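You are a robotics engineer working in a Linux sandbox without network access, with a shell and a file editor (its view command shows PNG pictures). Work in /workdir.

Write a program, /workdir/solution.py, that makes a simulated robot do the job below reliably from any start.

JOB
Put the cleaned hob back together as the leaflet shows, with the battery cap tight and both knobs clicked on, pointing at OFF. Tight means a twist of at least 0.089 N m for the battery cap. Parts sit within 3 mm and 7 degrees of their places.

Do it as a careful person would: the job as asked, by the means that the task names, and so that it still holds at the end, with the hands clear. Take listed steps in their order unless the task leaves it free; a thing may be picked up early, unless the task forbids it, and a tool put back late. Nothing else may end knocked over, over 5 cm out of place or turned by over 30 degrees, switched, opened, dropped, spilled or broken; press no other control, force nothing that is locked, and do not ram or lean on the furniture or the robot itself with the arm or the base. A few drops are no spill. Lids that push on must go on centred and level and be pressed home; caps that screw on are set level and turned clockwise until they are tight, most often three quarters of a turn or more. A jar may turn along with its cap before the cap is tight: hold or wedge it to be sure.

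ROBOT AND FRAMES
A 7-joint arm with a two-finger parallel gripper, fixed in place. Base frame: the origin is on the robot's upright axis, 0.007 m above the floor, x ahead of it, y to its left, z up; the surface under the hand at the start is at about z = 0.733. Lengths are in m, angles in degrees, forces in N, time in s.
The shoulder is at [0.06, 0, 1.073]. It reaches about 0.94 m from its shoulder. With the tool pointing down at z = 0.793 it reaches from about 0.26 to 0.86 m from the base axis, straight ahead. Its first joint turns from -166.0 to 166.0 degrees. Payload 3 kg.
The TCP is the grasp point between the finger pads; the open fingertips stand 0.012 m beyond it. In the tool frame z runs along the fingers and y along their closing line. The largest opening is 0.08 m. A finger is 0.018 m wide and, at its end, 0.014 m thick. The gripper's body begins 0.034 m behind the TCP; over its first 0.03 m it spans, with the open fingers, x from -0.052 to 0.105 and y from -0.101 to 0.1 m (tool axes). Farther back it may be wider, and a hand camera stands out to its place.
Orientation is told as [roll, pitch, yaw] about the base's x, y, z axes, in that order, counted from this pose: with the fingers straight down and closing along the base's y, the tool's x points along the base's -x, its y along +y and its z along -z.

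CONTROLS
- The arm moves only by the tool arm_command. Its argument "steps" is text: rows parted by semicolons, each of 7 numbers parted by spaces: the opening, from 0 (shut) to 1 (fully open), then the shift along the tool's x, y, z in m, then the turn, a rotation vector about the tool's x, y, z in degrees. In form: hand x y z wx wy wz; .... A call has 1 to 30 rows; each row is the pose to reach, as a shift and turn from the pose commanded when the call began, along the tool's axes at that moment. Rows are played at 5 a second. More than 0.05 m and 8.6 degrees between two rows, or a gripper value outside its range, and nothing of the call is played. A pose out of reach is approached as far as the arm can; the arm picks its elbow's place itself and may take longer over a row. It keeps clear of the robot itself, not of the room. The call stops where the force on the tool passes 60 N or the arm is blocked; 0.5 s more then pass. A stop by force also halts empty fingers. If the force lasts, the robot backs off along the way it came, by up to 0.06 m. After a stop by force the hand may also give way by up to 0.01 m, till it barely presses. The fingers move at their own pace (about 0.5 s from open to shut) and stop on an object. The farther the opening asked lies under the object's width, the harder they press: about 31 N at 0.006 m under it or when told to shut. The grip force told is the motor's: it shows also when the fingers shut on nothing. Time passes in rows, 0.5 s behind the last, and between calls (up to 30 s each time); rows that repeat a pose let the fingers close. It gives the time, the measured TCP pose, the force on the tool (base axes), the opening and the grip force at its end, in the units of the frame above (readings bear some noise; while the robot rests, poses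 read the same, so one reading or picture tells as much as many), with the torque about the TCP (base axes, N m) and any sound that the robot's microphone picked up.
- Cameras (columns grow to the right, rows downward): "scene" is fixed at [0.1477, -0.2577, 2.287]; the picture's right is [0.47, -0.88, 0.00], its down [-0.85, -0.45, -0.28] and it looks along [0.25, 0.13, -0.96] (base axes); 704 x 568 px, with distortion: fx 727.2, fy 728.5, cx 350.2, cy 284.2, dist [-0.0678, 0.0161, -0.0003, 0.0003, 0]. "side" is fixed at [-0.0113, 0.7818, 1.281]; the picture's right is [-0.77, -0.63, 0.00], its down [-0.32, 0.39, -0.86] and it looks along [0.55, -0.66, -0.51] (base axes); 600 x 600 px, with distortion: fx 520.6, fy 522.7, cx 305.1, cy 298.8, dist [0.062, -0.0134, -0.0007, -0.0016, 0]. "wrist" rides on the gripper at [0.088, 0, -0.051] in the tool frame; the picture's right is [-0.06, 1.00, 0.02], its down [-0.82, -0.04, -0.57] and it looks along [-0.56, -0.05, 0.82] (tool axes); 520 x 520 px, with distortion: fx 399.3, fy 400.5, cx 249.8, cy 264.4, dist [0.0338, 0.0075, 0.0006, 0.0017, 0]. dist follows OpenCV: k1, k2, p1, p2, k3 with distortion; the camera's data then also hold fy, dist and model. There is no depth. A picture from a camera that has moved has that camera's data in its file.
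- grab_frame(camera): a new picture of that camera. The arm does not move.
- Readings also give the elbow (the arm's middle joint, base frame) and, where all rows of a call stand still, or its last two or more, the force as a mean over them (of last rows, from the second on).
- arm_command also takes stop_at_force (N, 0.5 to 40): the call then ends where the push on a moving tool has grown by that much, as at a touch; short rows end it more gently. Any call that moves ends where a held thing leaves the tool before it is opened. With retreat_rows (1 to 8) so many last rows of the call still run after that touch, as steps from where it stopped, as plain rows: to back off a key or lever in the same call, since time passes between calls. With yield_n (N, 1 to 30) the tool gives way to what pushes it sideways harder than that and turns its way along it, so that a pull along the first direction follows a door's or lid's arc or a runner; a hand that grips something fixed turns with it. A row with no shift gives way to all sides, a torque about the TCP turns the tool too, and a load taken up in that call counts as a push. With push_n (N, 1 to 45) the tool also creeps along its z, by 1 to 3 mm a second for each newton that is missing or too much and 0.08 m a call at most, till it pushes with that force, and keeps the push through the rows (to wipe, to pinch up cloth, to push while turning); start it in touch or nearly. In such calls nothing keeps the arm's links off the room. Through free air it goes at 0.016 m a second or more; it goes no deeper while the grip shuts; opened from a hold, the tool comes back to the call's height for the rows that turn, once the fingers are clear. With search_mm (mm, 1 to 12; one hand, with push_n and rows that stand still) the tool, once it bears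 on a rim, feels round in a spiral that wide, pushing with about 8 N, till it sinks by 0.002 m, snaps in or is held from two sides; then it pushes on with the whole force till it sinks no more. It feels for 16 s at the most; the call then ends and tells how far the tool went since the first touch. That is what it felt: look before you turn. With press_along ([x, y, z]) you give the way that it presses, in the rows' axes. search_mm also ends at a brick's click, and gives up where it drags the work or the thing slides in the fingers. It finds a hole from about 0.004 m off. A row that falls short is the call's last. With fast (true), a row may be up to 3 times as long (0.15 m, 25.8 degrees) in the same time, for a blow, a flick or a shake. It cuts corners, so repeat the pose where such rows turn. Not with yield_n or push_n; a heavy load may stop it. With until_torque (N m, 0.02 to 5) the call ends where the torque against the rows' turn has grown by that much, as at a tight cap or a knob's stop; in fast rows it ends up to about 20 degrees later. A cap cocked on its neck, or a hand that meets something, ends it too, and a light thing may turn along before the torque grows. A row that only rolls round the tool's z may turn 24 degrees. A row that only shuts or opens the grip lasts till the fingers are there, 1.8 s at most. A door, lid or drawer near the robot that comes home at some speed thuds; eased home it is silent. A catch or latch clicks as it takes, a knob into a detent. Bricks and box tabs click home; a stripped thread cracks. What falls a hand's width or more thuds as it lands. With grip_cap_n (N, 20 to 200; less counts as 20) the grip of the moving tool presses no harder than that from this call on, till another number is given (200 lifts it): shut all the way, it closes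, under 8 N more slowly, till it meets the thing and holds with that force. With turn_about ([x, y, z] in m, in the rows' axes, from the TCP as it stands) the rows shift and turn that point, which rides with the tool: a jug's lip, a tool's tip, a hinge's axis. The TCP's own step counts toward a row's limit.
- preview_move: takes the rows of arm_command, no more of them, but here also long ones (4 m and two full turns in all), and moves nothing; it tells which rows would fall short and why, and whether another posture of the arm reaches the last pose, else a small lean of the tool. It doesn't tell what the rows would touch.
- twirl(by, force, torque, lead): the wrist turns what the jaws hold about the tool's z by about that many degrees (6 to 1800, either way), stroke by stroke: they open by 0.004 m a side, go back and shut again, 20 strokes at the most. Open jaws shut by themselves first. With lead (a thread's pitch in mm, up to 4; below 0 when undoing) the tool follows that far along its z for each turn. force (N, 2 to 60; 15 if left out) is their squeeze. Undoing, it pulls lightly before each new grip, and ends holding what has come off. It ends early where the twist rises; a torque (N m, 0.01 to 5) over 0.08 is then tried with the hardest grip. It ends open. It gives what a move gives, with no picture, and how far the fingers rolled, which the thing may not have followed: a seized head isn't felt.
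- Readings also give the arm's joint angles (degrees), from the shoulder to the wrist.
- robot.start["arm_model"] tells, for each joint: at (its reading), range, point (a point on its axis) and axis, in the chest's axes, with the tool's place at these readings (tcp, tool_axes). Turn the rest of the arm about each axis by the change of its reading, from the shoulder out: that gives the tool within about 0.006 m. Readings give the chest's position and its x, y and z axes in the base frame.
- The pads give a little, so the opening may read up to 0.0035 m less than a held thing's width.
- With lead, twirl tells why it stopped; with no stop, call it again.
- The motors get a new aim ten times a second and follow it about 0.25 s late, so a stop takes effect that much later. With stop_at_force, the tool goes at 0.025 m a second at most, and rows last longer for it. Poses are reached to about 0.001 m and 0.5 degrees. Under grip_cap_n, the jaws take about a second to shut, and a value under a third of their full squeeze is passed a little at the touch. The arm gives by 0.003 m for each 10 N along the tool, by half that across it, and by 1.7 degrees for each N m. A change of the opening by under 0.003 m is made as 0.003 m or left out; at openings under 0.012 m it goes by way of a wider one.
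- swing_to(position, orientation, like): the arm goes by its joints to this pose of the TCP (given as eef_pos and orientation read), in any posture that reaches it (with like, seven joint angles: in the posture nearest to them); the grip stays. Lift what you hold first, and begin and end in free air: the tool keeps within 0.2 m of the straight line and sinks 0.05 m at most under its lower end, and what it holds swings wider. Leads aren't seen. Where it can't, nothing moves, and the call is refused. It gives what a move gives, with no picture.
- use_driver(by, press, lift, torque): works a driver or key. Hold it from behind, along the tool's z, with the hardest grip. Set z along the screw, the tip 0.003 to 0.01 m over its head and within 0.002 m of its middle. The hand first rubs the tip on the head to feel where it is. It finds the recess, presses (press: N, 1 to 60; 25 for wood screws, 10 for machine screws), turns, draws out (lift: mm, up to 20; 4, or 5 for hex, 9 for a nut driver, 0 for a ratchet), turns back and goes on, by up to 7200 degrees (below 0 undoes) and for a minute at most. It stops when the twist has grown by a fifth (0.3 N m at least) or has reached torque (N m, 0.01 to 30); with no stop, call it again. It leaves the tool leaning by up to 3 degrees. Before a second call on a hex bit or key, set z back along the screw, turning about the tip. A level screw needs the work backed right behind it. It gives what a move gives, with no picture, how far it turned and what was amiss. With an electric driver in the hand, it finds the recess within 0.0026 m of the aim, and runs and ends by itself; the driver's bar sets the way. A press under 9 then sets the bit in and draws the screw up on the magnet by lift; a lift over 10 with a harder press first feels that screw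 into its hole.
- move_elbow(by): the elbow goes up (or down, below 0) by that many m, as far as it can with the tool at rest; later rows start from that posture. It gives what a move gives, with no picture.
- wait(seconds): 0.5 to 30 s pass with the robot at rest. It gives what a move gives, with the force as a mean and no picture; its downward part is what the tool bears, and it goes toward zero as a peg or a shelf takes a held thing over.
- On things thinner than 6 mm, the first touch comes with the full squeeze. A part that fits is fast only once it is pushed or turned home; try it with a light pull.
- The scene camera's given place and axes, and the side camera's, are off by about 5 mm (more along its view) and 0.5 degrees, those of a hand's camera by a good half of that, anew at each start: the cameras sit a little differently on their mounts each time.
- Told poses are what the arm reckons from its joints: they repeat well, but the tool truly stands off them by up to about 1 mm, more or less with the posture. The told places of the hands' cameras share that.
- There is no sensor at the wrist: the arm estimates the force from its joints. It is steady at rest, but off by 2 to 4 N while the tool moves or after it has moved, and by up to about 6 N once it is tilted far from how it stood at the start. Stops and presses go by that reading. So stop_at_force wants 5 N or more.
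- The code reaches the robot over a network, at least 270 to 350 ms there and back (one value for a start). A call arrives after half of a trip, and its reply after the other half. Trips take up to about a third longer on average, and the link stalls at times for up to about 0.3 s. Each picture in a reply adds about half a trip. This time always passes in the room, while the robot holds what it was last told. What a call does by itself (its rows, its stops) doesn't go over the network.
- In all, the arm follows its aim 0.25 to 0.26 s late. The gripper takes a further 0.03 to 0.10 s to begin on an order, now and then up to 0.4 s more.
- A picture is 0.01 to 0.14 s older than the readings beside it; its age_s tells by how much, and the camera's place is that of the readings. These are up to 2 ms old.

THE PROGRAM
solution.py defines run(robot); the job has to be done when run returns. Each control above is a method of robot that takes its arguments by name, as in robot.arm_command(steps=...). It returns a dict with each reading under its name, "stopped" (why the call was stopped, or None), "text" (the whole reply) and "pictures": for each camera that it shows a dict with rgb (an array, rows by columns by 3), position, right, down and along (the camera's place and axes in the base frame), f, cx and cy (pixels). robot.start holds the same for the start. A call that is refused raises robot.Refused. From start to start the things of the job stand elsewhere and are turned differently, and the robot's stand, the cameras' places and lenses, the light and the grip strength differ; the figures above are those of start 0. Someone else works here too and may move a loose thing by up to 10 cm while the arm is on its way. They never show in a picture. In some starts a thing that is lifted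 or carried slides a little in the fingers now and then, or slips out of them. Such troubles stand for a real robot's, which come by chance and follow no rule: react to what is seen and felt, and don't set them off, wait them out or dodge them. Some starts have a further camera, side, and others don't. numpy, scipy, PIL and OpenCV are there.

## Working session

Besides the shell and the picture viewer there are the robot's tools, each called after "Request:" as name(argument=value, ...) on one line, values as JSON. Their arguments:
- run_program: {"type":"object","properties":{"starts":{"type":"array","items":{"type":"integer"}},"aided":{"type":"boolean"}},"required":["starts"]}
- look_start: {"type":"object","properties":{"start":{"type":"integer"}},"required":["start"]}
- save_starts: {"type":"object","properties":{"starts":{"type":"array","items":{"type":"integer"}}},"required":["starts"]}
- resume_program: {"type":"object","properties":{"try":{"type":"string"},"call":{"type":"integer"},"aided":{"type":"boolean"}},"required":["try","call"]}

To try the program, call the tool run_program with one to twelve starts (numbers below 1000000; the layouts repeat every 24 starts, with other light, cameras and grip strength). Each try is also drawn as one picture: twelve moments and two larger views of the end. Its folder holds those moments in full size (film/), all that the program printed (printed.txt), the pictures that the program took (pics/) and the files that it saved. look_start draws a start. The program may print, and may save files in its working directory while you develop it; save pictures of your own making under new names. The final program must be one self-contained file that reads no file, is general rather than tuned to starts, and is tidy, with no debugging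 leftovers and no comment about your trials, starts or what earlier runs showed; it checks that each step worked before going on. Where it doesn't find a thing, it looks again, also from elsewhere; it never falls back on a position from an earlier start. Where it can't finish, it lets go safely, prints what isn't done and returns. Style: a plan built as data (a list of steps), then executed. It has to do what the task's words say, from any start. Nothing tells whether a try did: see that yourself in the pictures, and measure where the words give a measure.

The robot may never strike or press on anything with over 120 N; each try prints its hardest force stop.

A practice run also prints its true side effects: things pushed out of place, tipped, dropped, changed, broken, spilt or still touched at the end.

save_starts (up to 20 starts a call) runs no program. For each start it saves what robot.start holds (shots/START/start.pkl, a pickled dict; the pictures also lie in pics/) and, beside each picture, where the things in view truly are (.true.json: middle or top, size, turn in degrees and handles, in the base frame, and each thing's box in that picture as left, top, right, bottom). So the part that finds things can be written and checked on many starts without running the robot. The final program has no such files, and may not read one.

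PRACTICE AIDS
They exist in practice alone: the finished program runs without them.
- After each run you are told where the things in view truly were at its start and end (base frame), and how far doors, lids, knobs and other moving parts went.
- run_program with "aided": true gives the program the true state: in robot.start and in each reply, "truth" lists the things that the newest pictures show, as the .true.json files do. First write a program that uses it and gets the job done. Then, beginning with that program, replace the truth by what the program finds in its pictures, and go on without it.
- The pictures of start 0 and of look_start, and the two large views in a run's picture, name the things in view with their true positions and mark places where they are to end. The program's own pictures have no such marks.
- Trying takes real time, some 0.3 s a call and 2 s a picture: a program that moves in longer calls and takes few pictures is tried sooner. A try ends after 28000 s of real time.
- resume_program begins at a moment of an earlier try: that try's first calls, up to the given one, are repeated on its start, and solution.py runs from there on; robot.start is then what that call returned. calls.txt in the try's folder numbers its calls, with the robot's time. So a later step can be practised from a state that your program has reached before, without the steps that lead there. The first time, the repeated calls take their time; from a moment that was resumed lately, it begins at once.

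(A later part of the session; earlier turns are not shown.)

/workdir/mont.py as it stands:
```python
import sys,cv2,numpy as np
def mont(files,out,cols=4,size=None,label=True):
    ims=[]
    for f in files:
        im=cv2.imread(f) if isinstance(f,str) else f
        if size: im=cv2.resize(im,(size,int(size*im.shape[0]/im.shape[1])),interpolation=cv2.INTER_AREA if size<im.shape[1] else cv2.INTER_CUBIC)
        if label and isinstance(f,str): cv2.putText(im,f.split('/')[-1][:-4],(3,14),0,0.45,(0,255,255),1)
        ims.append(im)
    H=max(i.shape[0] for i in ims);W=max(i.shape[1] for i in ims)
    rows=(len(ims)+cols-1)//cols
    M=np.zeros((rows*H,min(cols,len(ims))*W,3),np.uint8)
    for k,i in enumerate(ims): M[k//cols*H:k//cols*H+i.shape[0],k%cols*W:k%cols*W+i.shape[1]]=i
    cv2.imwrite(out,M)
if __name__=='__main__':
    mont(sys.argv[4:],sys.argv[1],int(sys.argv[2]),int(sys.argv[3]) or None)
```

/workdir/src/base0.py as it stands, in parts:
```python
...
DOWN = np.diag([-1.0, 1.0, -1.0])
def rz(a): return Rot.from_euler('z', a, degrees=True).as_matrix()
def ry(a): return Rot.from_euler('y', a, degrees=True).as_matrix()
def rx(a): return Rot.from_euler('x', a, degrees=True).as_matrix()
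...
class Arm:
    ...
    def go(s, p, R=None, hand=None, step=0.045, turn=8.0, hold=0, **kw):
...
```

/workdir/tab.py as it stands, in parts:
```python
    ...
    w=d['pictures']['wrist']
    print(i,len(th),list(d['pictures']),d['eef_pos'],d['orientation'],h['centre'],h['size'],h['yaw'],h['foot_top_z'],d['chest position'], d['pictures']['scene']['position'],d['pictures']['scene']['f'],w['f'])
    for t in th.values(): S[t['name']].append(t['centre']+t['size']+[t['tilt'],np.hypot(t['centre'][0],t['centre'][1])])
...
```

View /workdir/v/m.png

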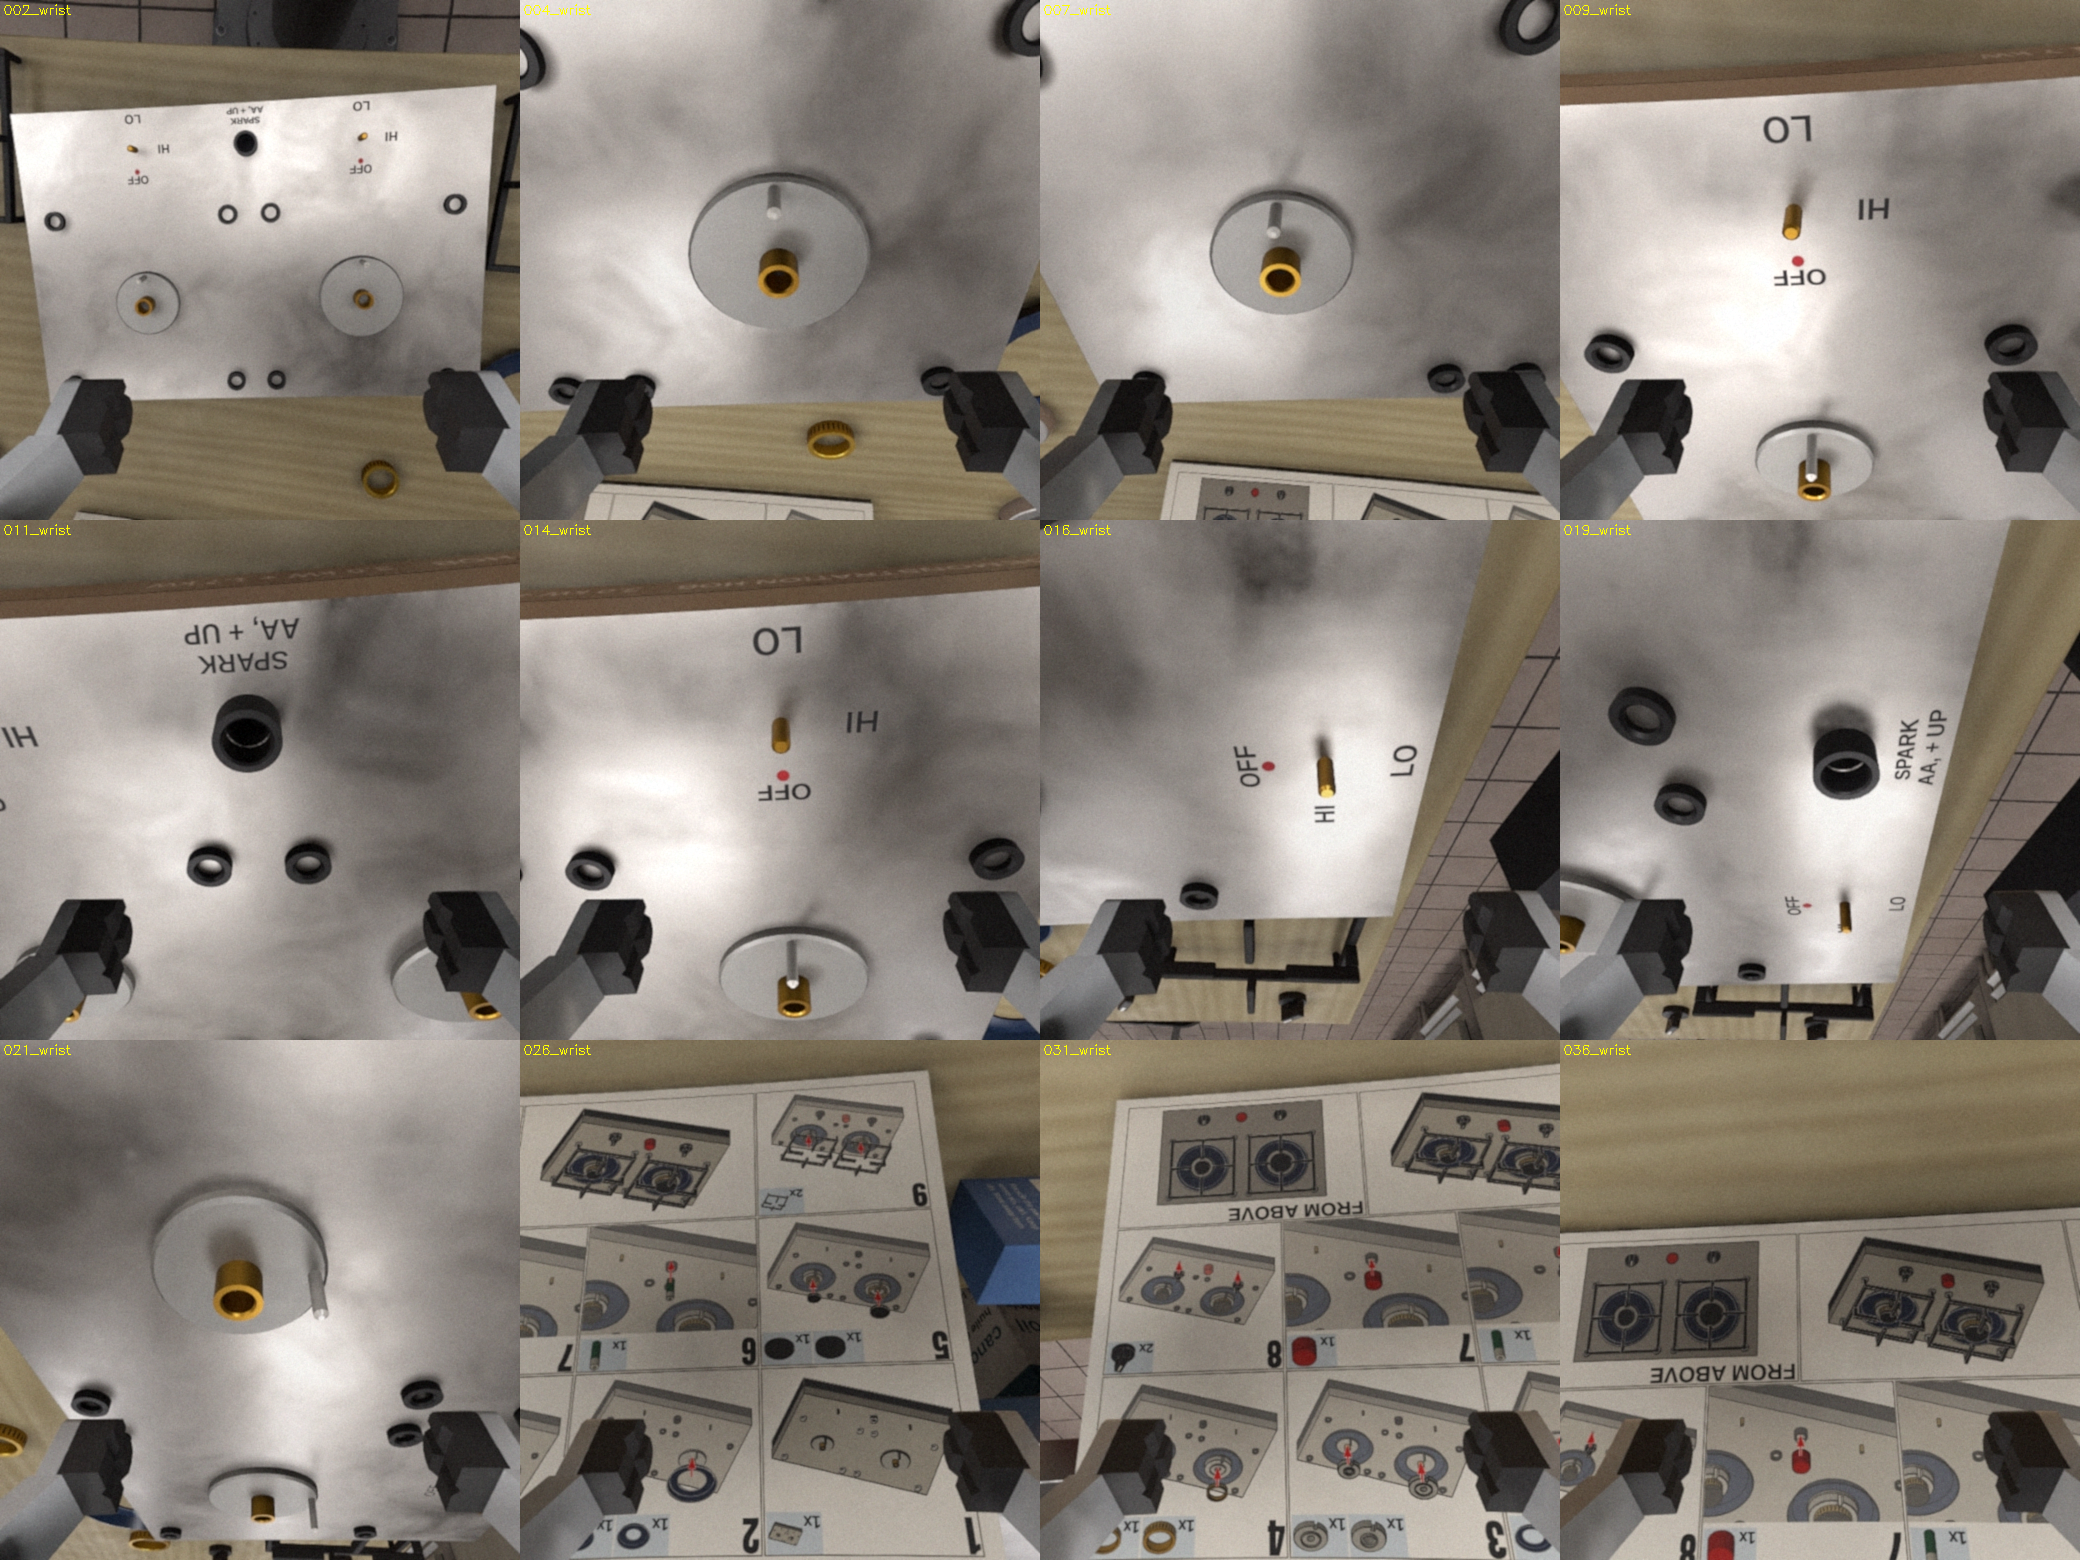

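```bash
cd /workdir; cat src/base0.py > solution.py; cat >> solution.py <<'E'
CAM=np.array([0.088,0,-0.051]); AL=np.array([-0.56,-0.05,0.82])
def run(robot):
    a = Arm(robot)
    T = robot.start['truth']
    h=[t for t in T if 'demonstration' in t['name']][0]
    H=rz(h['yaw']); c=np.array([*h['centre'][:2],h['foot_top_z'][0]])
    def look(pt,dist,yaw,tilt=0,via=None,roll=0):
        R=rz(yaw)@rx(roll)@ry(-tilt)@DOWN
        p=np.array(pt)-R@(CAM+AL*dist)
        if via: a.go([*a.p[:2],via]); a.go([*p[:2],via],R)
        r=a.go(p,R); robot.grab_frame(camera='wrist'); print(p,a.p,r['stopped'])
    P=lambda x,y,z: c+H@np.array([x,y,z])
    look(P(0,0,0.07),0.30,10,-30)
    look(P(0,0,0.07),0.27,-70,-15)
    look(P(0,-0.02,0.07),0.22,10,10)
    look(P(0,0,0.07),0.27,100,-15)
    look(P(0,0,0.07),0.27,175,-15)
    look(P(0,-0.05,0.07),0.14,90,-10)
    look(P(0,-0.06,0.07),0.14,10,-25)
    look(P(0.095,-0.095,0.085),0.095,10,-20)
    look(P(-0.095,-0.095,0.085),0.095,10,-20,via=0.9)
    for name,yaw,d,tilt in [('spark battery',-100,0.13,30),('battery cap',-20,0.13,28),('narrow',-30,0.17,32),('large burner cap',-40,0.15,30),('small burner head',-35,0.13,28),('small flame',60,0.13,28),('wide',100,0.17,32),('large flame',110,0.13,28)]:
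        t=[t for t in T if t['name'].startswith(name)][0]
        if name=='spark battery': yaw=-150+360
        if name=='battery cap': yaw=-140+360
        if yaw>180: continue
        look(t['centre'],d,yaw,tilt,via=0.95)
    look([0.495,0.45,0.746],0.12,170,25,via=0.95)
    look([0.495,0.45,0.746],0.11,90,-10,via=0.9)
    look([0.364,0.266,0.765],0.22,183,40,via=0.95)
    look([0.364,0.266,0.765],0.22,120,-10,via=0.95)
    look([0.364,0.266,0.765],0.22,3,-25,via=0.95)
    look([0.392,-0.379,0.765],0.22,48,38,via=1.0)
E
```

```text
(no output)
```

Request:
run_program(starts=[0], aided=true)

```text
start 0: the program ran to its end; ended at 113 s after 68 calls; force stops 0; side effects: none; picture: runs/005_start0/film.png
truly, at the start (base frame, m): demonstration hob middle [0.466, -0.042, 0.779], turned -80.0 degrees; wide-holed drip bowl middle [0.595, 0.273, 0.74], turned -55.0 degrees; large burner head middle [0.803, 0.366, 0.742], turned 24.0 degrees; large flame ring middle [0.594, 0.41, 0.739], turned 96.0 degrees; large burner cap middle [0.667, -0.604, 0.74], turned 71.0 degrees; pan support middle [0.364, 0.266, 0.761], turned -87.0 degrees; narrow-holed drip bowl middle [0.594, -0.41, 0.74], turned -70.0 degrees; small burner head middle [0.758, -0.34, 0.742], turned 58.0 degrees; small flame ring middle [0.708, 0.136, 0.739], turned 131.0 degrees; small burner cap middle [0.761, -0.406, 0.74], turned -43.0 degrees; pan support middle [0.392, -0.379, 0.761], turned -87.0 degrees; spark battery middle [0.375, -0.53, 0.757], turned 95.0 degrees; gas knob middle [0.308, 0.47, 0.746], turned -35.0 degrees; gas knob middle [0.495, 0.45, 0.746], turned -23.0 degrees; battery cap middle [0.489, -0.537, 0.745], turned 7.0 degrees
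truly, at the end (base frame, m): demonstration hob middle [0.466, -0.042, 0.779], turned -80.0 degrees; wide-holed drip bowl middle [0.595, 0.273, 0.74], turned -55.0 degrees; large burner head middle [0.803, 0.366, 0.742], turned 24.0 degrees; large flame ring middle [0.594, 0.41, 0.739], turned 96.0 degrees; large burner cap middle [0.667, -0.604, 0.74], turned 71.0 degrees; pan support middle [0.364, 0.266, 0.761], turned -87.0 degrees; narrow-holed drip bowl middle [0.594, -0.41, 0.74], turned -70.0 degrees; small burner head middle [0.758, -0.34, 0.742], turned 58.0 degrees; small flame ring middle [0.708, 0.136, 0.739], turned 131.0 degrees; small burner cap middle [0.761, -0.406, 0.74], turned -43.0 degrees; pan support middle [0.392, -0.379, 0.761], turned -87.0 degrees; spark battery middle [0.375, -0.53, 0.757], turned 95.0 degrees; gas knob middle [0.308, 0.47, 0.746], turned -35.0 degrees; gas knob middle [0.495, 0.45, 0.746], turned -23.0 degrees; battery cap middle [0.489, -0.537, 0.745], turned 7.0 degrees
[ 0.49118455 -0.02232789  1.01187495] [ 0.4909 -0.022   1.0123] None
[ 0.47289075 -0.02146081  0.98395112] [ 0.473  -0.0221  0.9832] None
[ 0.38812642 -0.04456152  0.92432171] [ 0.3878 -0.0441  0.9249] None
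[ 0.45564735 -0.06103058  0.98395112] [ 0.4563 -0.0619  0.9833] None
[ 0.48170267 -0.05692537  0.98395112] [ 0.4819 -0.0567  0.9841] None
[ 0.40975961 -0.0301495   0.86416371] [ 0.4091 -0.0295  0.8641] None
[ 0.44081779 -0.03933232  0.8567653 ] [ 0.4416 -0.0397  0.8574] None
[ 0.42938008 -0.14009933  0.83137543] [ 0.4292 -0.1405  0.8305] None
[0.39638692 0.04701414 0.83137543] [0.397  0.0472 0.8315] None
[ 0.55239325 -0.37616338  0.81115203] [ 0.5534 -0.3768  0.8114] None
[ 0.64689696 -0.57734099  0.80435383] [ 0.6478 -0.5775  0.8048] None
[ 0.75133991 -0.32740152  0.79822785] [ 0.7516 -0.327   0.7981] None
[0.69602993 0.12826723 0.79522785] [0.6948 0.1291 0.7939] None
[0.59582395 0.21937762 0.81115203] [0.5971 0.2199 0.8114] None
[0.59222943 0.39585986 0.79522785] [0.5928 0.3963 0.795 ] None
[0.49512107 0.44388609 0.79774945] [0.4949 0.4439 0.7976] None
[0.4895     0.48280593 0.78002015] [0.4899 0.483  0.7812] None
[0.47456623 0.26077943 0.84150003] [0.4753 0.2611 0.8414] None
[0.3605713  0.24993868 0.89854654] [0.3605 0.2503 0.8978] None
[0.38617785 0.27817739 0.89715239] [0.3859 0.2776 0.8965] None
[ 0.31195772 -0.45145672  0.84529731] [ 0.3101 -0.4507  0.8445] None
```

```bash
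cd /workdir; python3 mont.py v/m.png 4 0 $(ls runs/005_start0/pics/*wrist.png | tail -12)
```

```text
(no output)
```

View /workdir/v/m.png

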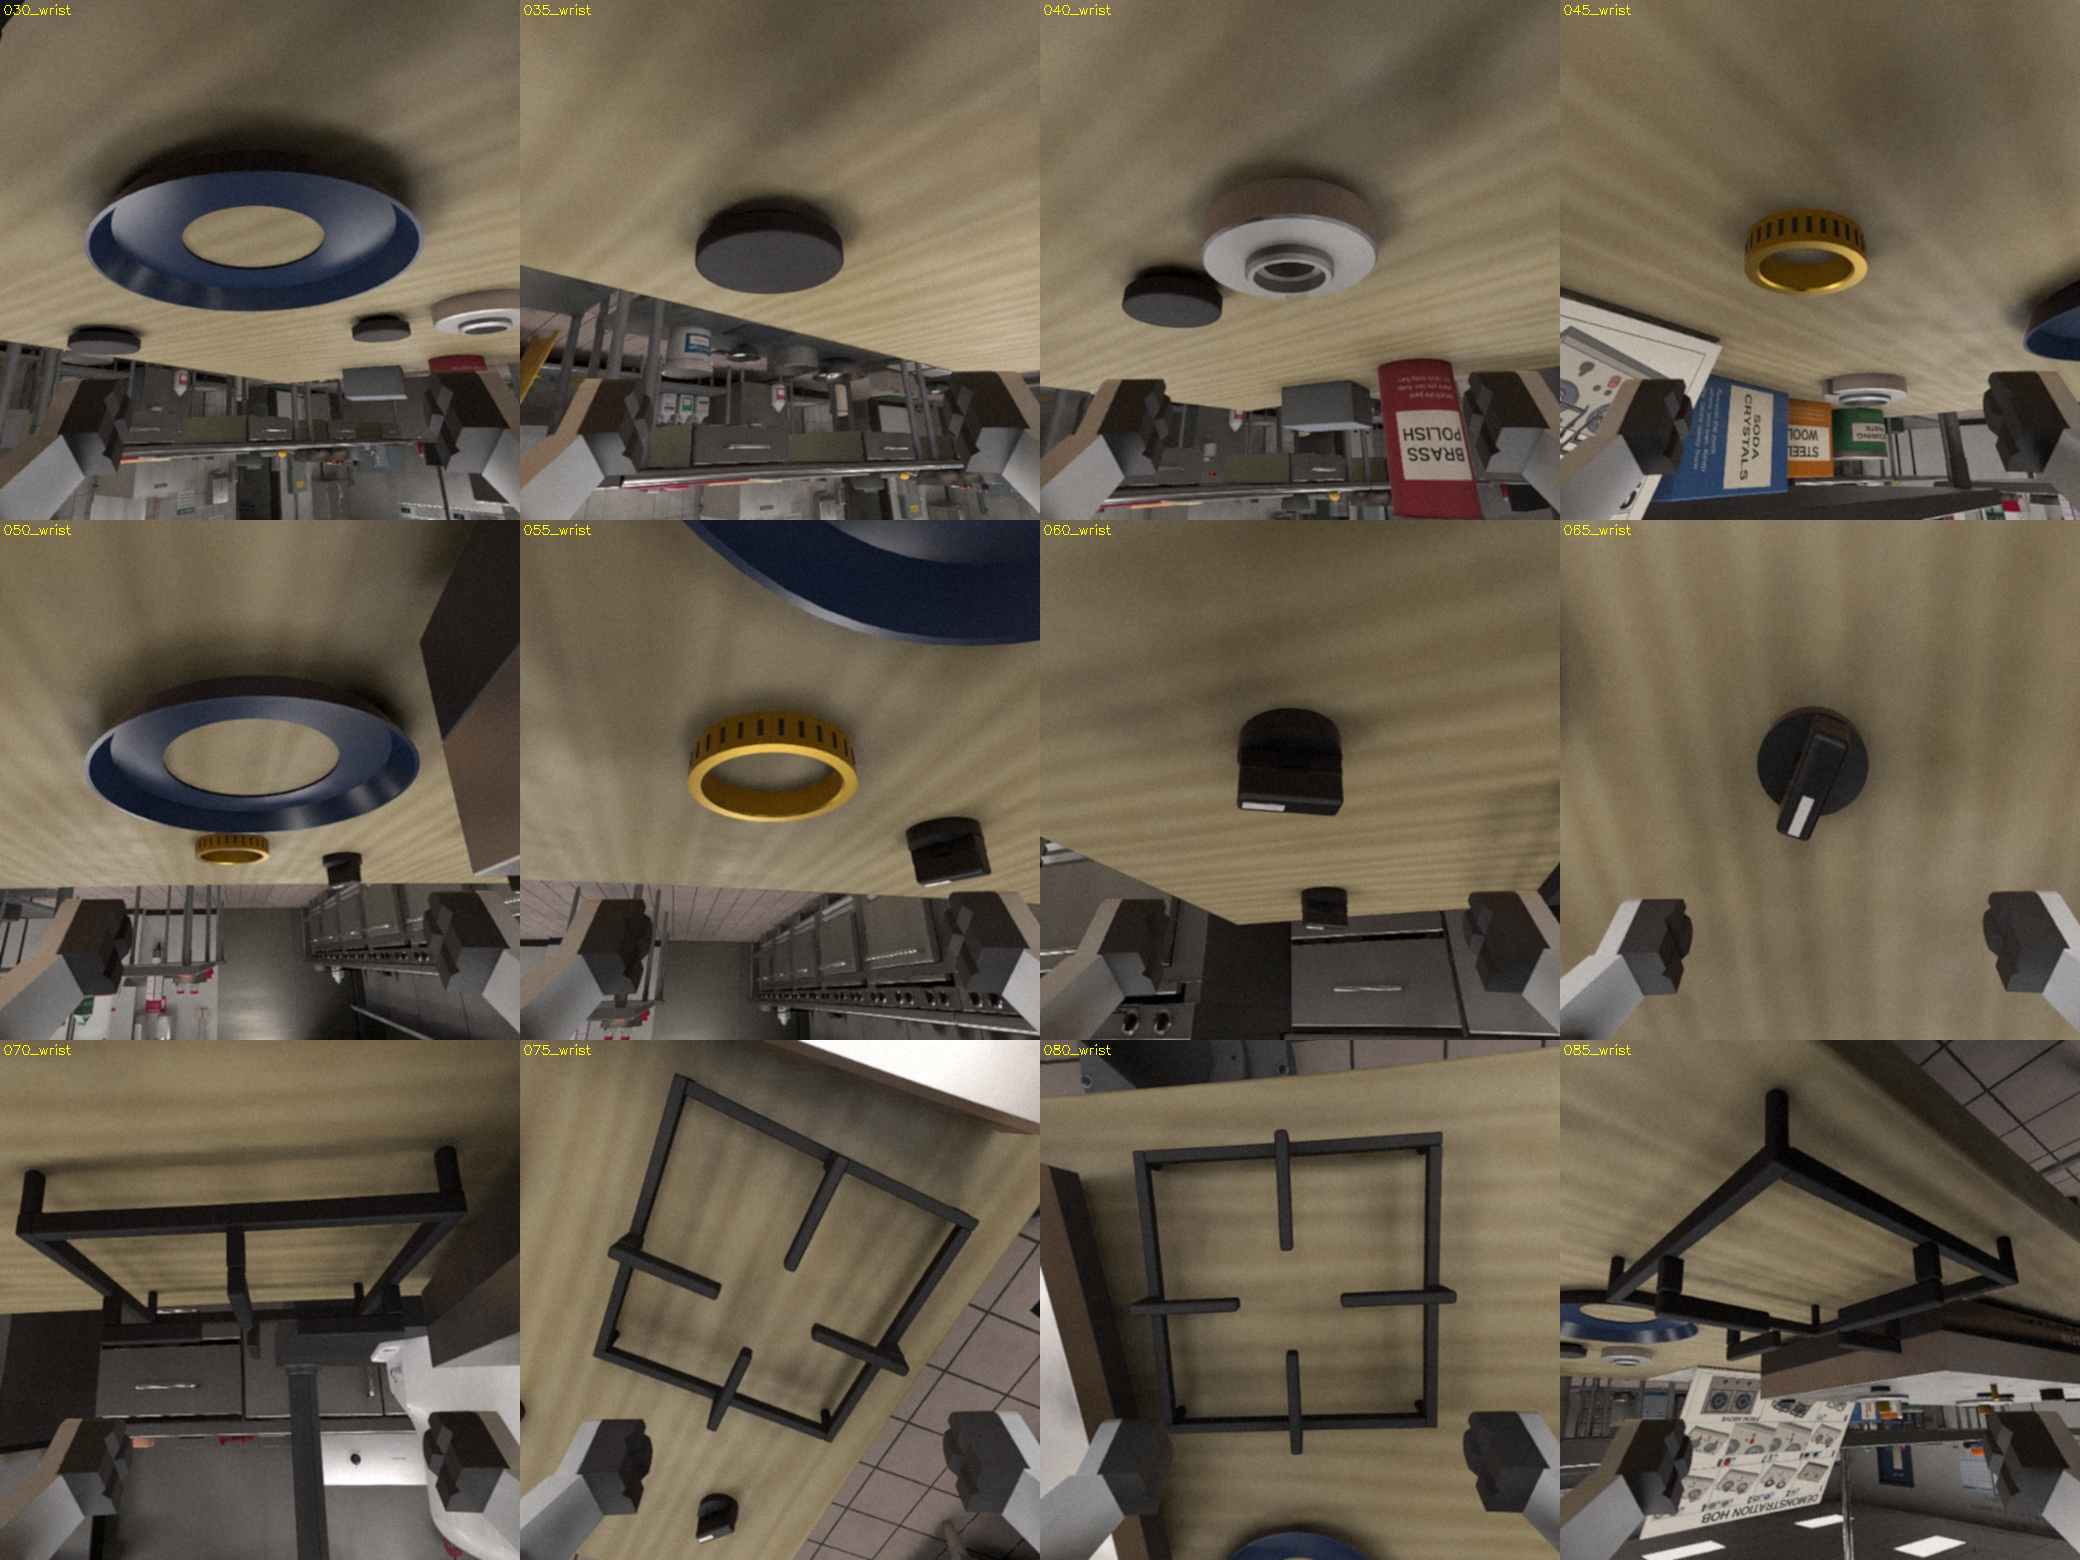

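```bash
cd /workdir; cat > src/geo.py <<'E'
# ---------------------------------------------------------------- geometry

DOWN = np.diag([-1.0, 1.0, -1.0])
UP = np.array([0.0, 0.0, 1.0])


def turn(axis, degrees):
    return Rotation.from_euler(axis, degrees, degrees=True).as_matrix()


def rotvec(vector):
    return Rotation.from_rotvec(vector).as_matrix()


def unit(v):
    return v / np.maximum(np.linalg.norm(v, axis=-1, keepdims=True), 1e-12)


def wrap(degrees, period=360.0):
    return (degrees + period / 2) % period - period / 2


def heading(v):
    return float(np.degrees(np.arctan2(v[1], v[0])))


def apart(a, b):
    """Level distance between two points."""
    return float(np.hypot(a[0] - b[0], a[1] - b[1]))


class Pose:
    """A rigid placement: position p and axes R (as columns)."""

    def __init__(self, p=(0, 0, 0), R=np.eye(3)):
        self.p, self.R = np.array(p, float), np.array(R, float)

    def __matmul__(self, other):
        return Pose(self.p + self.R @ other.p, self.R @ other.R)

    def __call__(self, points):
        return np.asarray(points, float) @ self.R.T + self.p

    def inverse(self):
        return Pose(-self.R.T @ self.p, self.R.T)

    def shifted(self, by):
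        return Pose(self.p + by, self.R)

    def at_height(self, z):
        return Pose([self.p[0], self.p[1], z], self.R)

    @property
    def yaw(self):
        return heading(self.R[:, 0])

    @property
    def tilt(self):
        return float(np.degrees(np.arccos(np.clip(self.R[2, 2], -1, 1))))


def level(p, yaw=0.0):
    return Pose(p, turn("z", yaw))


class Tube:
    """An upright cylinder, hollow if it has a bore."""

    def __init__(self, radius, z0, z1, bore=0.0, at=(0, 0)):
        self.radius, self.bore, self.z, self.at = radius, bore, (z0, z1), np.array(at, float)

    def edges(self, eye):
        for r in filter(None, (self.radius, self.bore)):
            a = np.linspace(0, 2 * np.pi, int(np.clip(4 * r, 24, 120)), endpoint=False)
            for z in self.z:
                yield (np.c_[self.at + r * np.c_[np.cos(a), np.sin(a)], np.full(len(a), z)],
                       np.c_[-np.sin(a), np.cos(a), 0 * a])
        to_eye = eye[:2] - self.at
        if np.hypot(*to_eye) > self.radius:
            for side in (-1, 1):
                a = np.arctan2(to_eye[1], to_eye[0]) + side * np.arccos(self.radius / np.hypot(*to_eye))
                foot = self.at + self.radius * np.array([np.cos(a), np.sin(a)])
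                yield line([*foot, self.z[0]], [*foot, self.z[1]])

    def hides(self, eye, rays, far):
        t = np.sort((np.array(self.z) - eye[2]) / (rays[:, 2:] + 1e-12), axis=1).clip(0, far)
        start, flat = eye[:2] - self.at, rays[:, :2]
        nearest = np.clip(-(flat @ start) / ((flat ** 2).sum(1) + 1e-12), t[:, 0], t[:, 1])
        off = [np.linalg.norm(start + flat * s[:, None], axis=1) for s in (nearest, t[:, 0], t[:, 1])]
        return (t[:, 0] < t[:, 1]) & (off[0] < self.radius) & (np.maximum(off[1], off[2]) > self.bore)


class Block:
    """A box along the axes, between two opposite corners."""

    def __init__(self, a, b):
        self.corners = np.sort(np.array([a, b], float), axis=0)

    def edges(self, eye):
        for axis, i, j in itertools.product(range(3), (0, 1), (0, 1)):
            ends = self.corners.copy()
            ends[:, axis - 1], ends[:, axis - 2] = self.corners[i, axis - 1], self.corners[j, axis - 2]
            yield line(*ends)

    def hides(self, eye, rays, far):
        t = (self.corners[:, None] - eye) / (rays + 1e-12)
        return t.min(0).max(1).clip(0, far) < t.max(0).min(1).clip(0, far)


def line(a, b):
    """Points along a straight edge, with their tangents."""
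    a, b = np.array(a, float), np.array(b, float)
    length = np.linalg.norm(b - a)
    n = int(min(length / 1.5, 40))
    s = np.linspace(0, 1, n + 2)[1:-1, None]
    return a + s * (b - a), np.tile(unit(b - a), (n, 1))


def hidden(solids, eye, points, far=1e3):
    """Which lines of sight meet a solid, up to far times the points' distance."""
    result = np.zeros(len(points), bool)
    for solid in solids:
        result |= solid.hides(eye, points - eye, far)
    return result


def outline(solids, eye):
    """Points on the solids' silhouette, with the directions that lead out of it."""
    points, tangents = map(np.vstack, zip(*(edge for solid in solids for edge in solid.edges(eye))))
    across = unit(np.cross(points - eye, tangents))
    ahead, behind = (hidden(solids, eye, points + s * across) for s in (0.06, -0.06))
    keep = ahead != behind
    return points[keep], np.where(ahead[:, None], -across, across)[keep]


# ---------------------------------------------------------------- pictures

class View:
    """A picture with its camera; mount corrects the camera's told place."""

    def __init__(self, picture, mount=Pose()):
        self.rgb = np.asarray(picture["rgb"], np.float32)
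        self.smooth = cv2.GaussianBlur(self.rgb, (0, 0), 0.7)
        u, _, vt = np.linalg.svd(np.array([picture[k] for k in ("right", "down", "along")], float).T)
        self.told = Pose(picture["position"], u @ vt)
        self.pose = self.told @ mount
        self.focal = np.array([picture["f"], picture.get("fy", picture["f"])])
        self.middle = np.array([picture["cx"], picture["cy"]])
        self.dist = np.array(picture.get("dist", np.zeros(5)), float)
        self.free = np.ones(self.rgb.shape[:2], np.uint8)

    def distort(self, xy):
        k1, k2, p1, p2, k3 = self.dist
        x, y = xy[..., 0], xy[..., 1]
        r2 = np.minimum(x * x + y * y, 2.0)
        radial = 1 + r2 * (k1 + r2 * (k2 + r2 * k3))
        return np.stack([x * radial + 2 * p1 * x * y + p2 * (r2 + 2 * x * x),
                         y * radial + p1 * (r2 + 2 * y * y) + 2 * p2 * x * y], -1)

    def project(self, points, pose=None):
        local = (pose or self.pose).inverse()(points)
        xy = np.where(local[..., 2:] > 1e-3, local[..., :2] / np.maximum(local[..., 2:], 1e-3), 9.0)
        return self.distort(xy.clip(-9, 9)) * self.focal + self.middle

    def on_level(self, pixels, z):
        """Where the pixels' lines of sight meet the height z."""
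        seen = (np.asarray(pixels, float) - self.middle) / self.focal
        xy = seen
        for _ in range(6):
            xy = xy + seen - self.distort(xy)
        rays = np.concatenate([xy, np.ones_like(xy[..., :1])], -1) @ self.pose.R.T
        return self.pose.p + rays * (z - self.pose.p[2]) / np.minimum(rays[..., 2:], -1e-3)

    def colours(self, pixels):
        pixels = np.asarray(pixels, np.float32)
        grid = pixels if pixels.ndim == 3 else pixels[None]
        found = cv2.remap(self.smooth, grid, None, cv2.INTER_LINEAR, borderMode=cv2.BORDER_REPLICATE)
        return found.reshape(*pixels.shape[:-1], 3)

    def shows(self, pixels):
        """Which pixels lie in the picture and clear of the robot."""
        rows, columns = self.free.shape
        u, v = np.rint(pixels[..., 0]).astype(int), np.rint(pixels[..., 1]).astype(int)
        inside = (u > 1) & (v > 1) & (u < columns - 2) & (v < rows - 2)
        return inside & (self.free[v.clip(0, rows - 1), u.clip(0, columns - 1)] > 0)

    def find_edges(self, pixels, normals, reach):
        """The offset along each normal of the clearest edge nearby, and its contrast."""
        s = np.arange(-reach - 1.5, reach + 1.6, 0.5)
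        along = normals[:, ::-1] * [1, -1]
        profile = sum(self.colours((pixels + k * along)[:, None] + s[:, None] * normals[:, None])
                      for k in (-1, 0, 1)) / 3
        slope = np.linalg.norm(profile[:, 4:] - profile[:, :-4], axis=2)
        s = s[2:-2]
        peak = (slope[:, 1:-1] >= slope[:, 2:]) & (slope[:, 1:-1] >= slope[:, :-2])
        merit = peak * slope[:, 1:-1] * (1 - 0.5 * (s[1:-1] / reach) ** 2)
        best, each = merit.argmax(1), np.arange(len(pixels))
        a, b, c = (slope[each, best + k] for k in range(3))
        return s[best + 1] + np.clip(0.25 * (a - c) / (a - 2 * b + c - 1e-6), -0.5, 0.5), b * peak[each, best]
E
cat > dev.py <<'E'
import itertools, json, glob, cv2, numpy as np, pickle
from scipy.spatial.transform import Rotation
from scipy.optimize import least_squares
from scipy.spatial import cKDTree
exec(open('/workdir/src/geo.py').read())
np.set_printoptions(precision=4,suppress=True,linewidth=200)
from mont import mont
def loadpic(f):
    d=json.load(open(f[:-4]+'.json')); d['rgb']=cv2.imread(f)[:,:,::-1].copy(); return d
def wrist(run): return sorted(glob.glob(f'/workdir/runs/{run}*/pics/*wrist.png'))
def fingers0(v):
    cv2.fillPoly(v.free,[np.array([[0,465],[55,370],[140,370],[140,455],[60,520],[0,520]]),np.array([[520,420],[495,362],[415,362],[415,450],[520,520]])],0)
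    return v
def samples(v,pose,s,layers):
    eye=pose.inverse()(v.pose.p)/s
    Ps=[];Ns=[]
    for i,L in enumerate(layers):
        P,N=outline(L,eye)
        others=[x for j,M in enumerate(layers) if j!=i for x in M]
        k=~hidden(others,eye,P+0.1*N,0.995)
        Ps.append(P[k]);Ns.append(N[k])
    P=np.vstack(Ps);N=np.vstack(Ns)
    uv=v.project(pose(P*s)); n=unit(v.project(pose((P+0.1*N)*s))-uv)
    k=v.shows(uv)
    return uv[k],n[k]
def draw(v,uv,e=None,z=3,crop=True):
    im=cv2.resize(v.rgb[:,:,::-1].astype(np.uint8),None,fx=z,fy=z,interpolation=cv2.INTER_CUBIC)
    for p in uv: cv2.circle(im,tuple(np.rint(((p+.5)*z-.5)*16).astype(int)),14,(0,255,0),-1,cv2.LINE_AA,4)
    if e is not None:
        for p in e: cv2.circle(im,tuple(np.rint(((p+.5)*z-.5)*16).astype(int)),10,(0,0,255),-1,cv2.LINE_AA,4)
    if crop and len(uv):
        c=(uv.min(0)+uv.max(0))/2*z; h=(uv.max(0)-uv.min(0)).max()/2*z+30
        im=cv2.getRectSubPix(im,(int(2*h),int(2*h)),tuple(np.rint(c)))
    return im
def measure(views,model,x0,free,reaches=(8,5,3,2,2),prior={}):
    """model(x,i,v)-> pose,s,layers (may set v.pose)"""
    x=dict(x0)
    for reach in reaches:
        E=[]
        for i,v in enumerate(views):
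            uv,n=samples(v,*model(x,i,v))
            if len(uv)==0: E.append((uv,np.zeros(0),n)); continue
            o,c=v.find_edges(uv,n,reach); k=c>12
            E.append((uv[k]+o[k,None]*n[k],np.minimum(c[k]/50,1),n[k]))
        def res(z):
            y=dict(x); y.update({k:x[k]+zz-10 for k,zz in zip(free,z)}); r=[]
            for i,(v,(e,w,en)) in enumerate(zip(views,E)):
                if len(e)==0: continue
                uv,n=samples(v,*model(y,i,v)); _,j=cKDTree(np.c_[uv,n*10]).query(np.c_[e,en*10])
                r.append(((e-uv[j])*n[j]).sum(1)*w)
            r.append([(y[k]-x0[k])/prior.get(k,30) for k in free])
            return np.concatenate(r)
        o=least_squares(res,np.full(len(free),10.),loss='cauchy',f_scale=reach/5,diff_step=1e-5,max_nfev=6)
        x.update({k:x[k]+zz-10 for k,zz in zip(free,o.x)})
    print('mad',np.median(abs(o.fun)),{k:round(float(x[k]),2) for k in free})
    return x
E
cat > m1.py <<'E'
from dev import *
fs=wrist('005')[1:6]
ims=[]
for f in fs[:2]:
    v=View(loadpic(f)); H=level([0.466,-0.042,0.733+0.07*.943],-80)
    g=np.stack(np.meshgrid(np.arange(-240,240,.5),np.arange(160,-160,-.5)),-1)
    P=H(np.concatenate([g,0*g[...,:1]],-1)*.943e-3)
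    im=v.colours(v.project(P))[:,:,::-1].astype(np.uint8).copy()
    for x in range(-200,201,50): cv2.line(im,(480+2*x,0),(480+2*x,640),(0,255,0))
    for y in range(-150,151,50): cv2.line(im,(0,320+2*y),(960,320+2*y),(0,255,0))
    ims.append(im)
mont(ims,'v/m.png',2)
E
python3 m1.py
```

```text
(no output)
```

View /workdir/v/m.png

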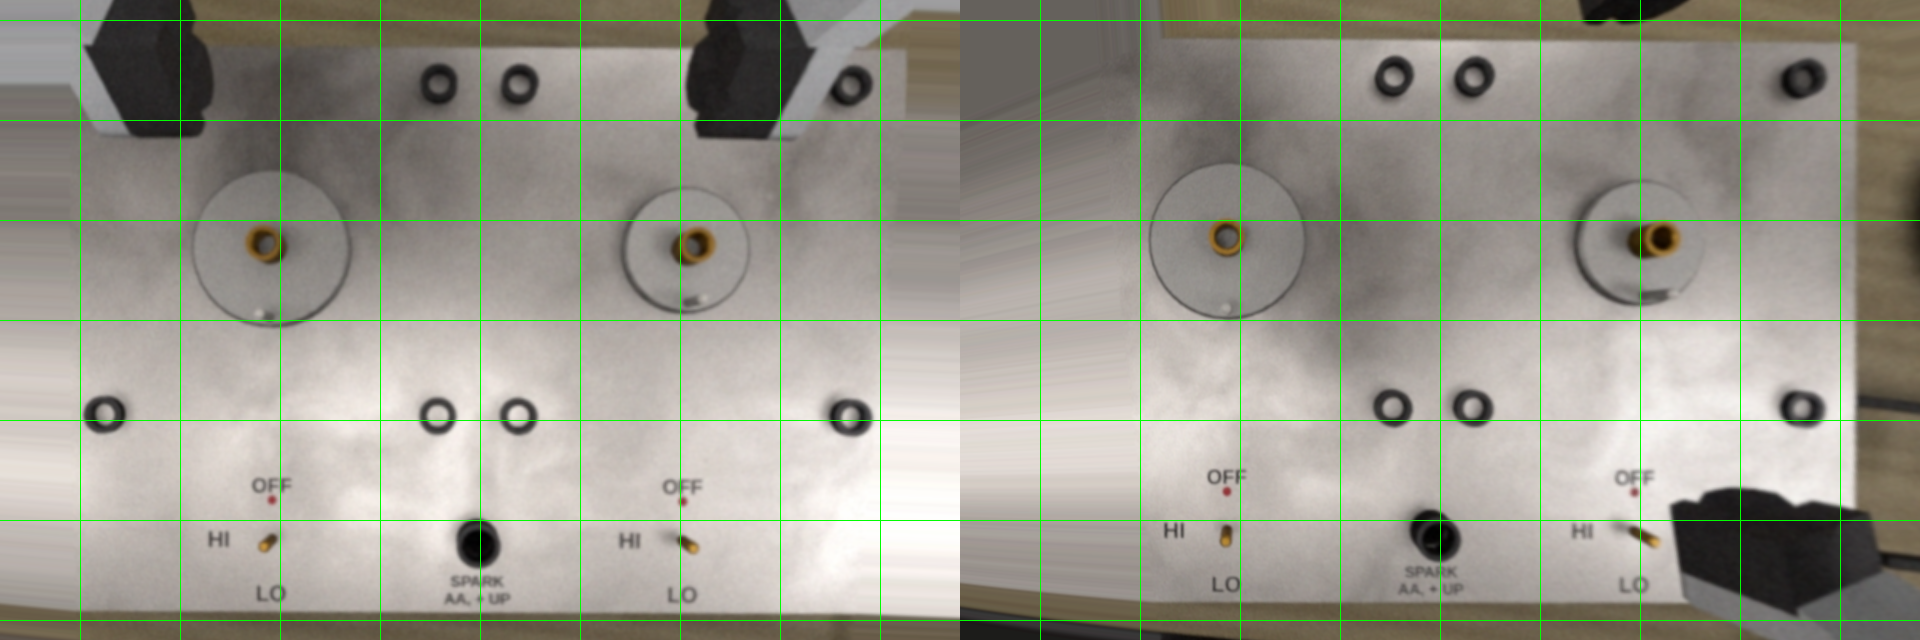

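```bash
cd /workdir; cat > m2.py <<'E'
from dev import *
fs=wrist('005')[1:10]+wrist('004')[1:10]
views=[fingers0(View(loadpic(f))) for f in fs]
def mount(x): return Pose(np.array([x['tx'],x['ty'],x['tz']])/1e3,rotvec(np.radians([x['rx'],x['ry'],x['rz']])))
def model(x,i,v):
    v.pose=v.told@mount(x)
    pose=level([x['x']/1e3,x['y']/1e3,x['z']/1e3],x['yaw'])
    if 'ox%d'%i in x: pose=pose.shifted(np.array([x['ox%d'%i],x['oy%d'%i],x['oz%d'%i]])/1e3)
    S=[Tube(x['sr'],0,x['sh'],x['sb'],(a*x['bx']+b*x['half'],x['by']+c*x['half'])) for a in(-1,1) for b in(-1,1) for c in(-1,1)]
    S+=[Tube(x['tr'],0,x['th'],0,(0,x['ty0']))]
    S+=[Tube(x['jr'],x['dh'],x['jh'],0,(a*x['bx'],x['by'])) for a in (-1,1)]
    S+=[Tube(x['kr'],0,x['kh'],0,(a*x['kx'],x['ky'])) for a in (-1,1)]
    L=[S]
    if x['full']: L+=[[Tube(x['d1'],0,x['dh'],0,(-x['bx'],x['by'])),Tube(x['d2'],0,x['dh'],0,(x['bx'],x['by']))]]
    return pose,x['s']/1e5,L
x=dict(full=0,x=466,y=-42,z=733+65*.943,yaw=-80.3,s=94.3,tx=0,ty=0,tz=0,rx=0,ry=0,rz=0,sr=9.5,sh=5,sb=5.5,bx=105,by=40,half=84.5,tr=11,th=14,ty0=-110,jr=8.5,dh=4,jh=18,kr=3,kh=16,kx=105,ky=-110,d1=39,d2=31)
P=['x','y','z','yaw','tx','ty','tz','rx','ry','rz']
x=measure(views[:5],model,x,P,(10,6,4,3))
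G=['sr','sh','sb','bx','half','tr','th','ty0','jr','jh','kr','kh','kx','ky']
x=measure(views,model,x,P+G,(6,3))
x['full']=1
O=[f'o{a}{i}' for i in range(len(views)) for a in 'xyz']
x=measure(views,model,x,P+G+['d1','d2','dh'],(3,2))
pickle.dump(x,open('hobfit.pkl','wb'))
mont([draw(v,samples(v,*model(x,i,v))[0],z=2,crop=False)[200:800,220:820] for i,v in enumerate(views) if i in(7,10,13,15,16,17)],'v/m.png',3)
E
time python3 m2.py
```

```text
mad 0.4618920106921035 {'x': 466.35, 'y': -41.9, 'z': 799.43, 'yaw': -80.79, 'tx': 1.62, 'ty': 3.4, 'tz': -7.55, 'rx': -0.2, 'ry': -0.39, 'rz': 0.49}
mad 0.3191910743522861 {'x': 466.15, 'y': -41.87, 'z': 799.11, 'yaw': -79.95, 'tx': -0.27, 'ty': 2.7, 'tz': -6.44, 'rx': -0.29, 'ry': -0.0, 'rz': -0.32, 'sr': 9.4, 'sh': 4.5, 'sb': 5.72, 'bx': 104.97, 'half': 84.46, 'tr': 10.86, 'th': 11.81, 'ty0': -107.97, 'jr': 8.24, 'jh': 15.87, 'kr': 2.81, 'kh': 13.9, 'kx': 104.97, 'ky': -107.98}
mad 0.341925391157078 {'x': 466.12, 'y': -41.9, 'z': 798.95, 'yaw': -79.95, 'tx': -0.34, 'ty': 2.58, 'tz': -6.43, 'rx': -0.32, 'ry': 0.02, 'rz': -0.31, 'sr': 9.36, 'sh': 4.74, 'sb': 5.77, 'bx': 104.97, 'half': 84.46, 'tr': 10.85, 'th': 11.91, 'ty0': -107.97, 'jr': 8.4, 'jh': 15.98, 'kr': 2.8, 'kh': 14.03, 'kx': 104.99, 'ky': -107.97, 'd1': 38.46, 'd2': 30.29, 'dh': 5.93}
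real	1m13.590s
user	1m16.250s
sys	0m0.208s
```

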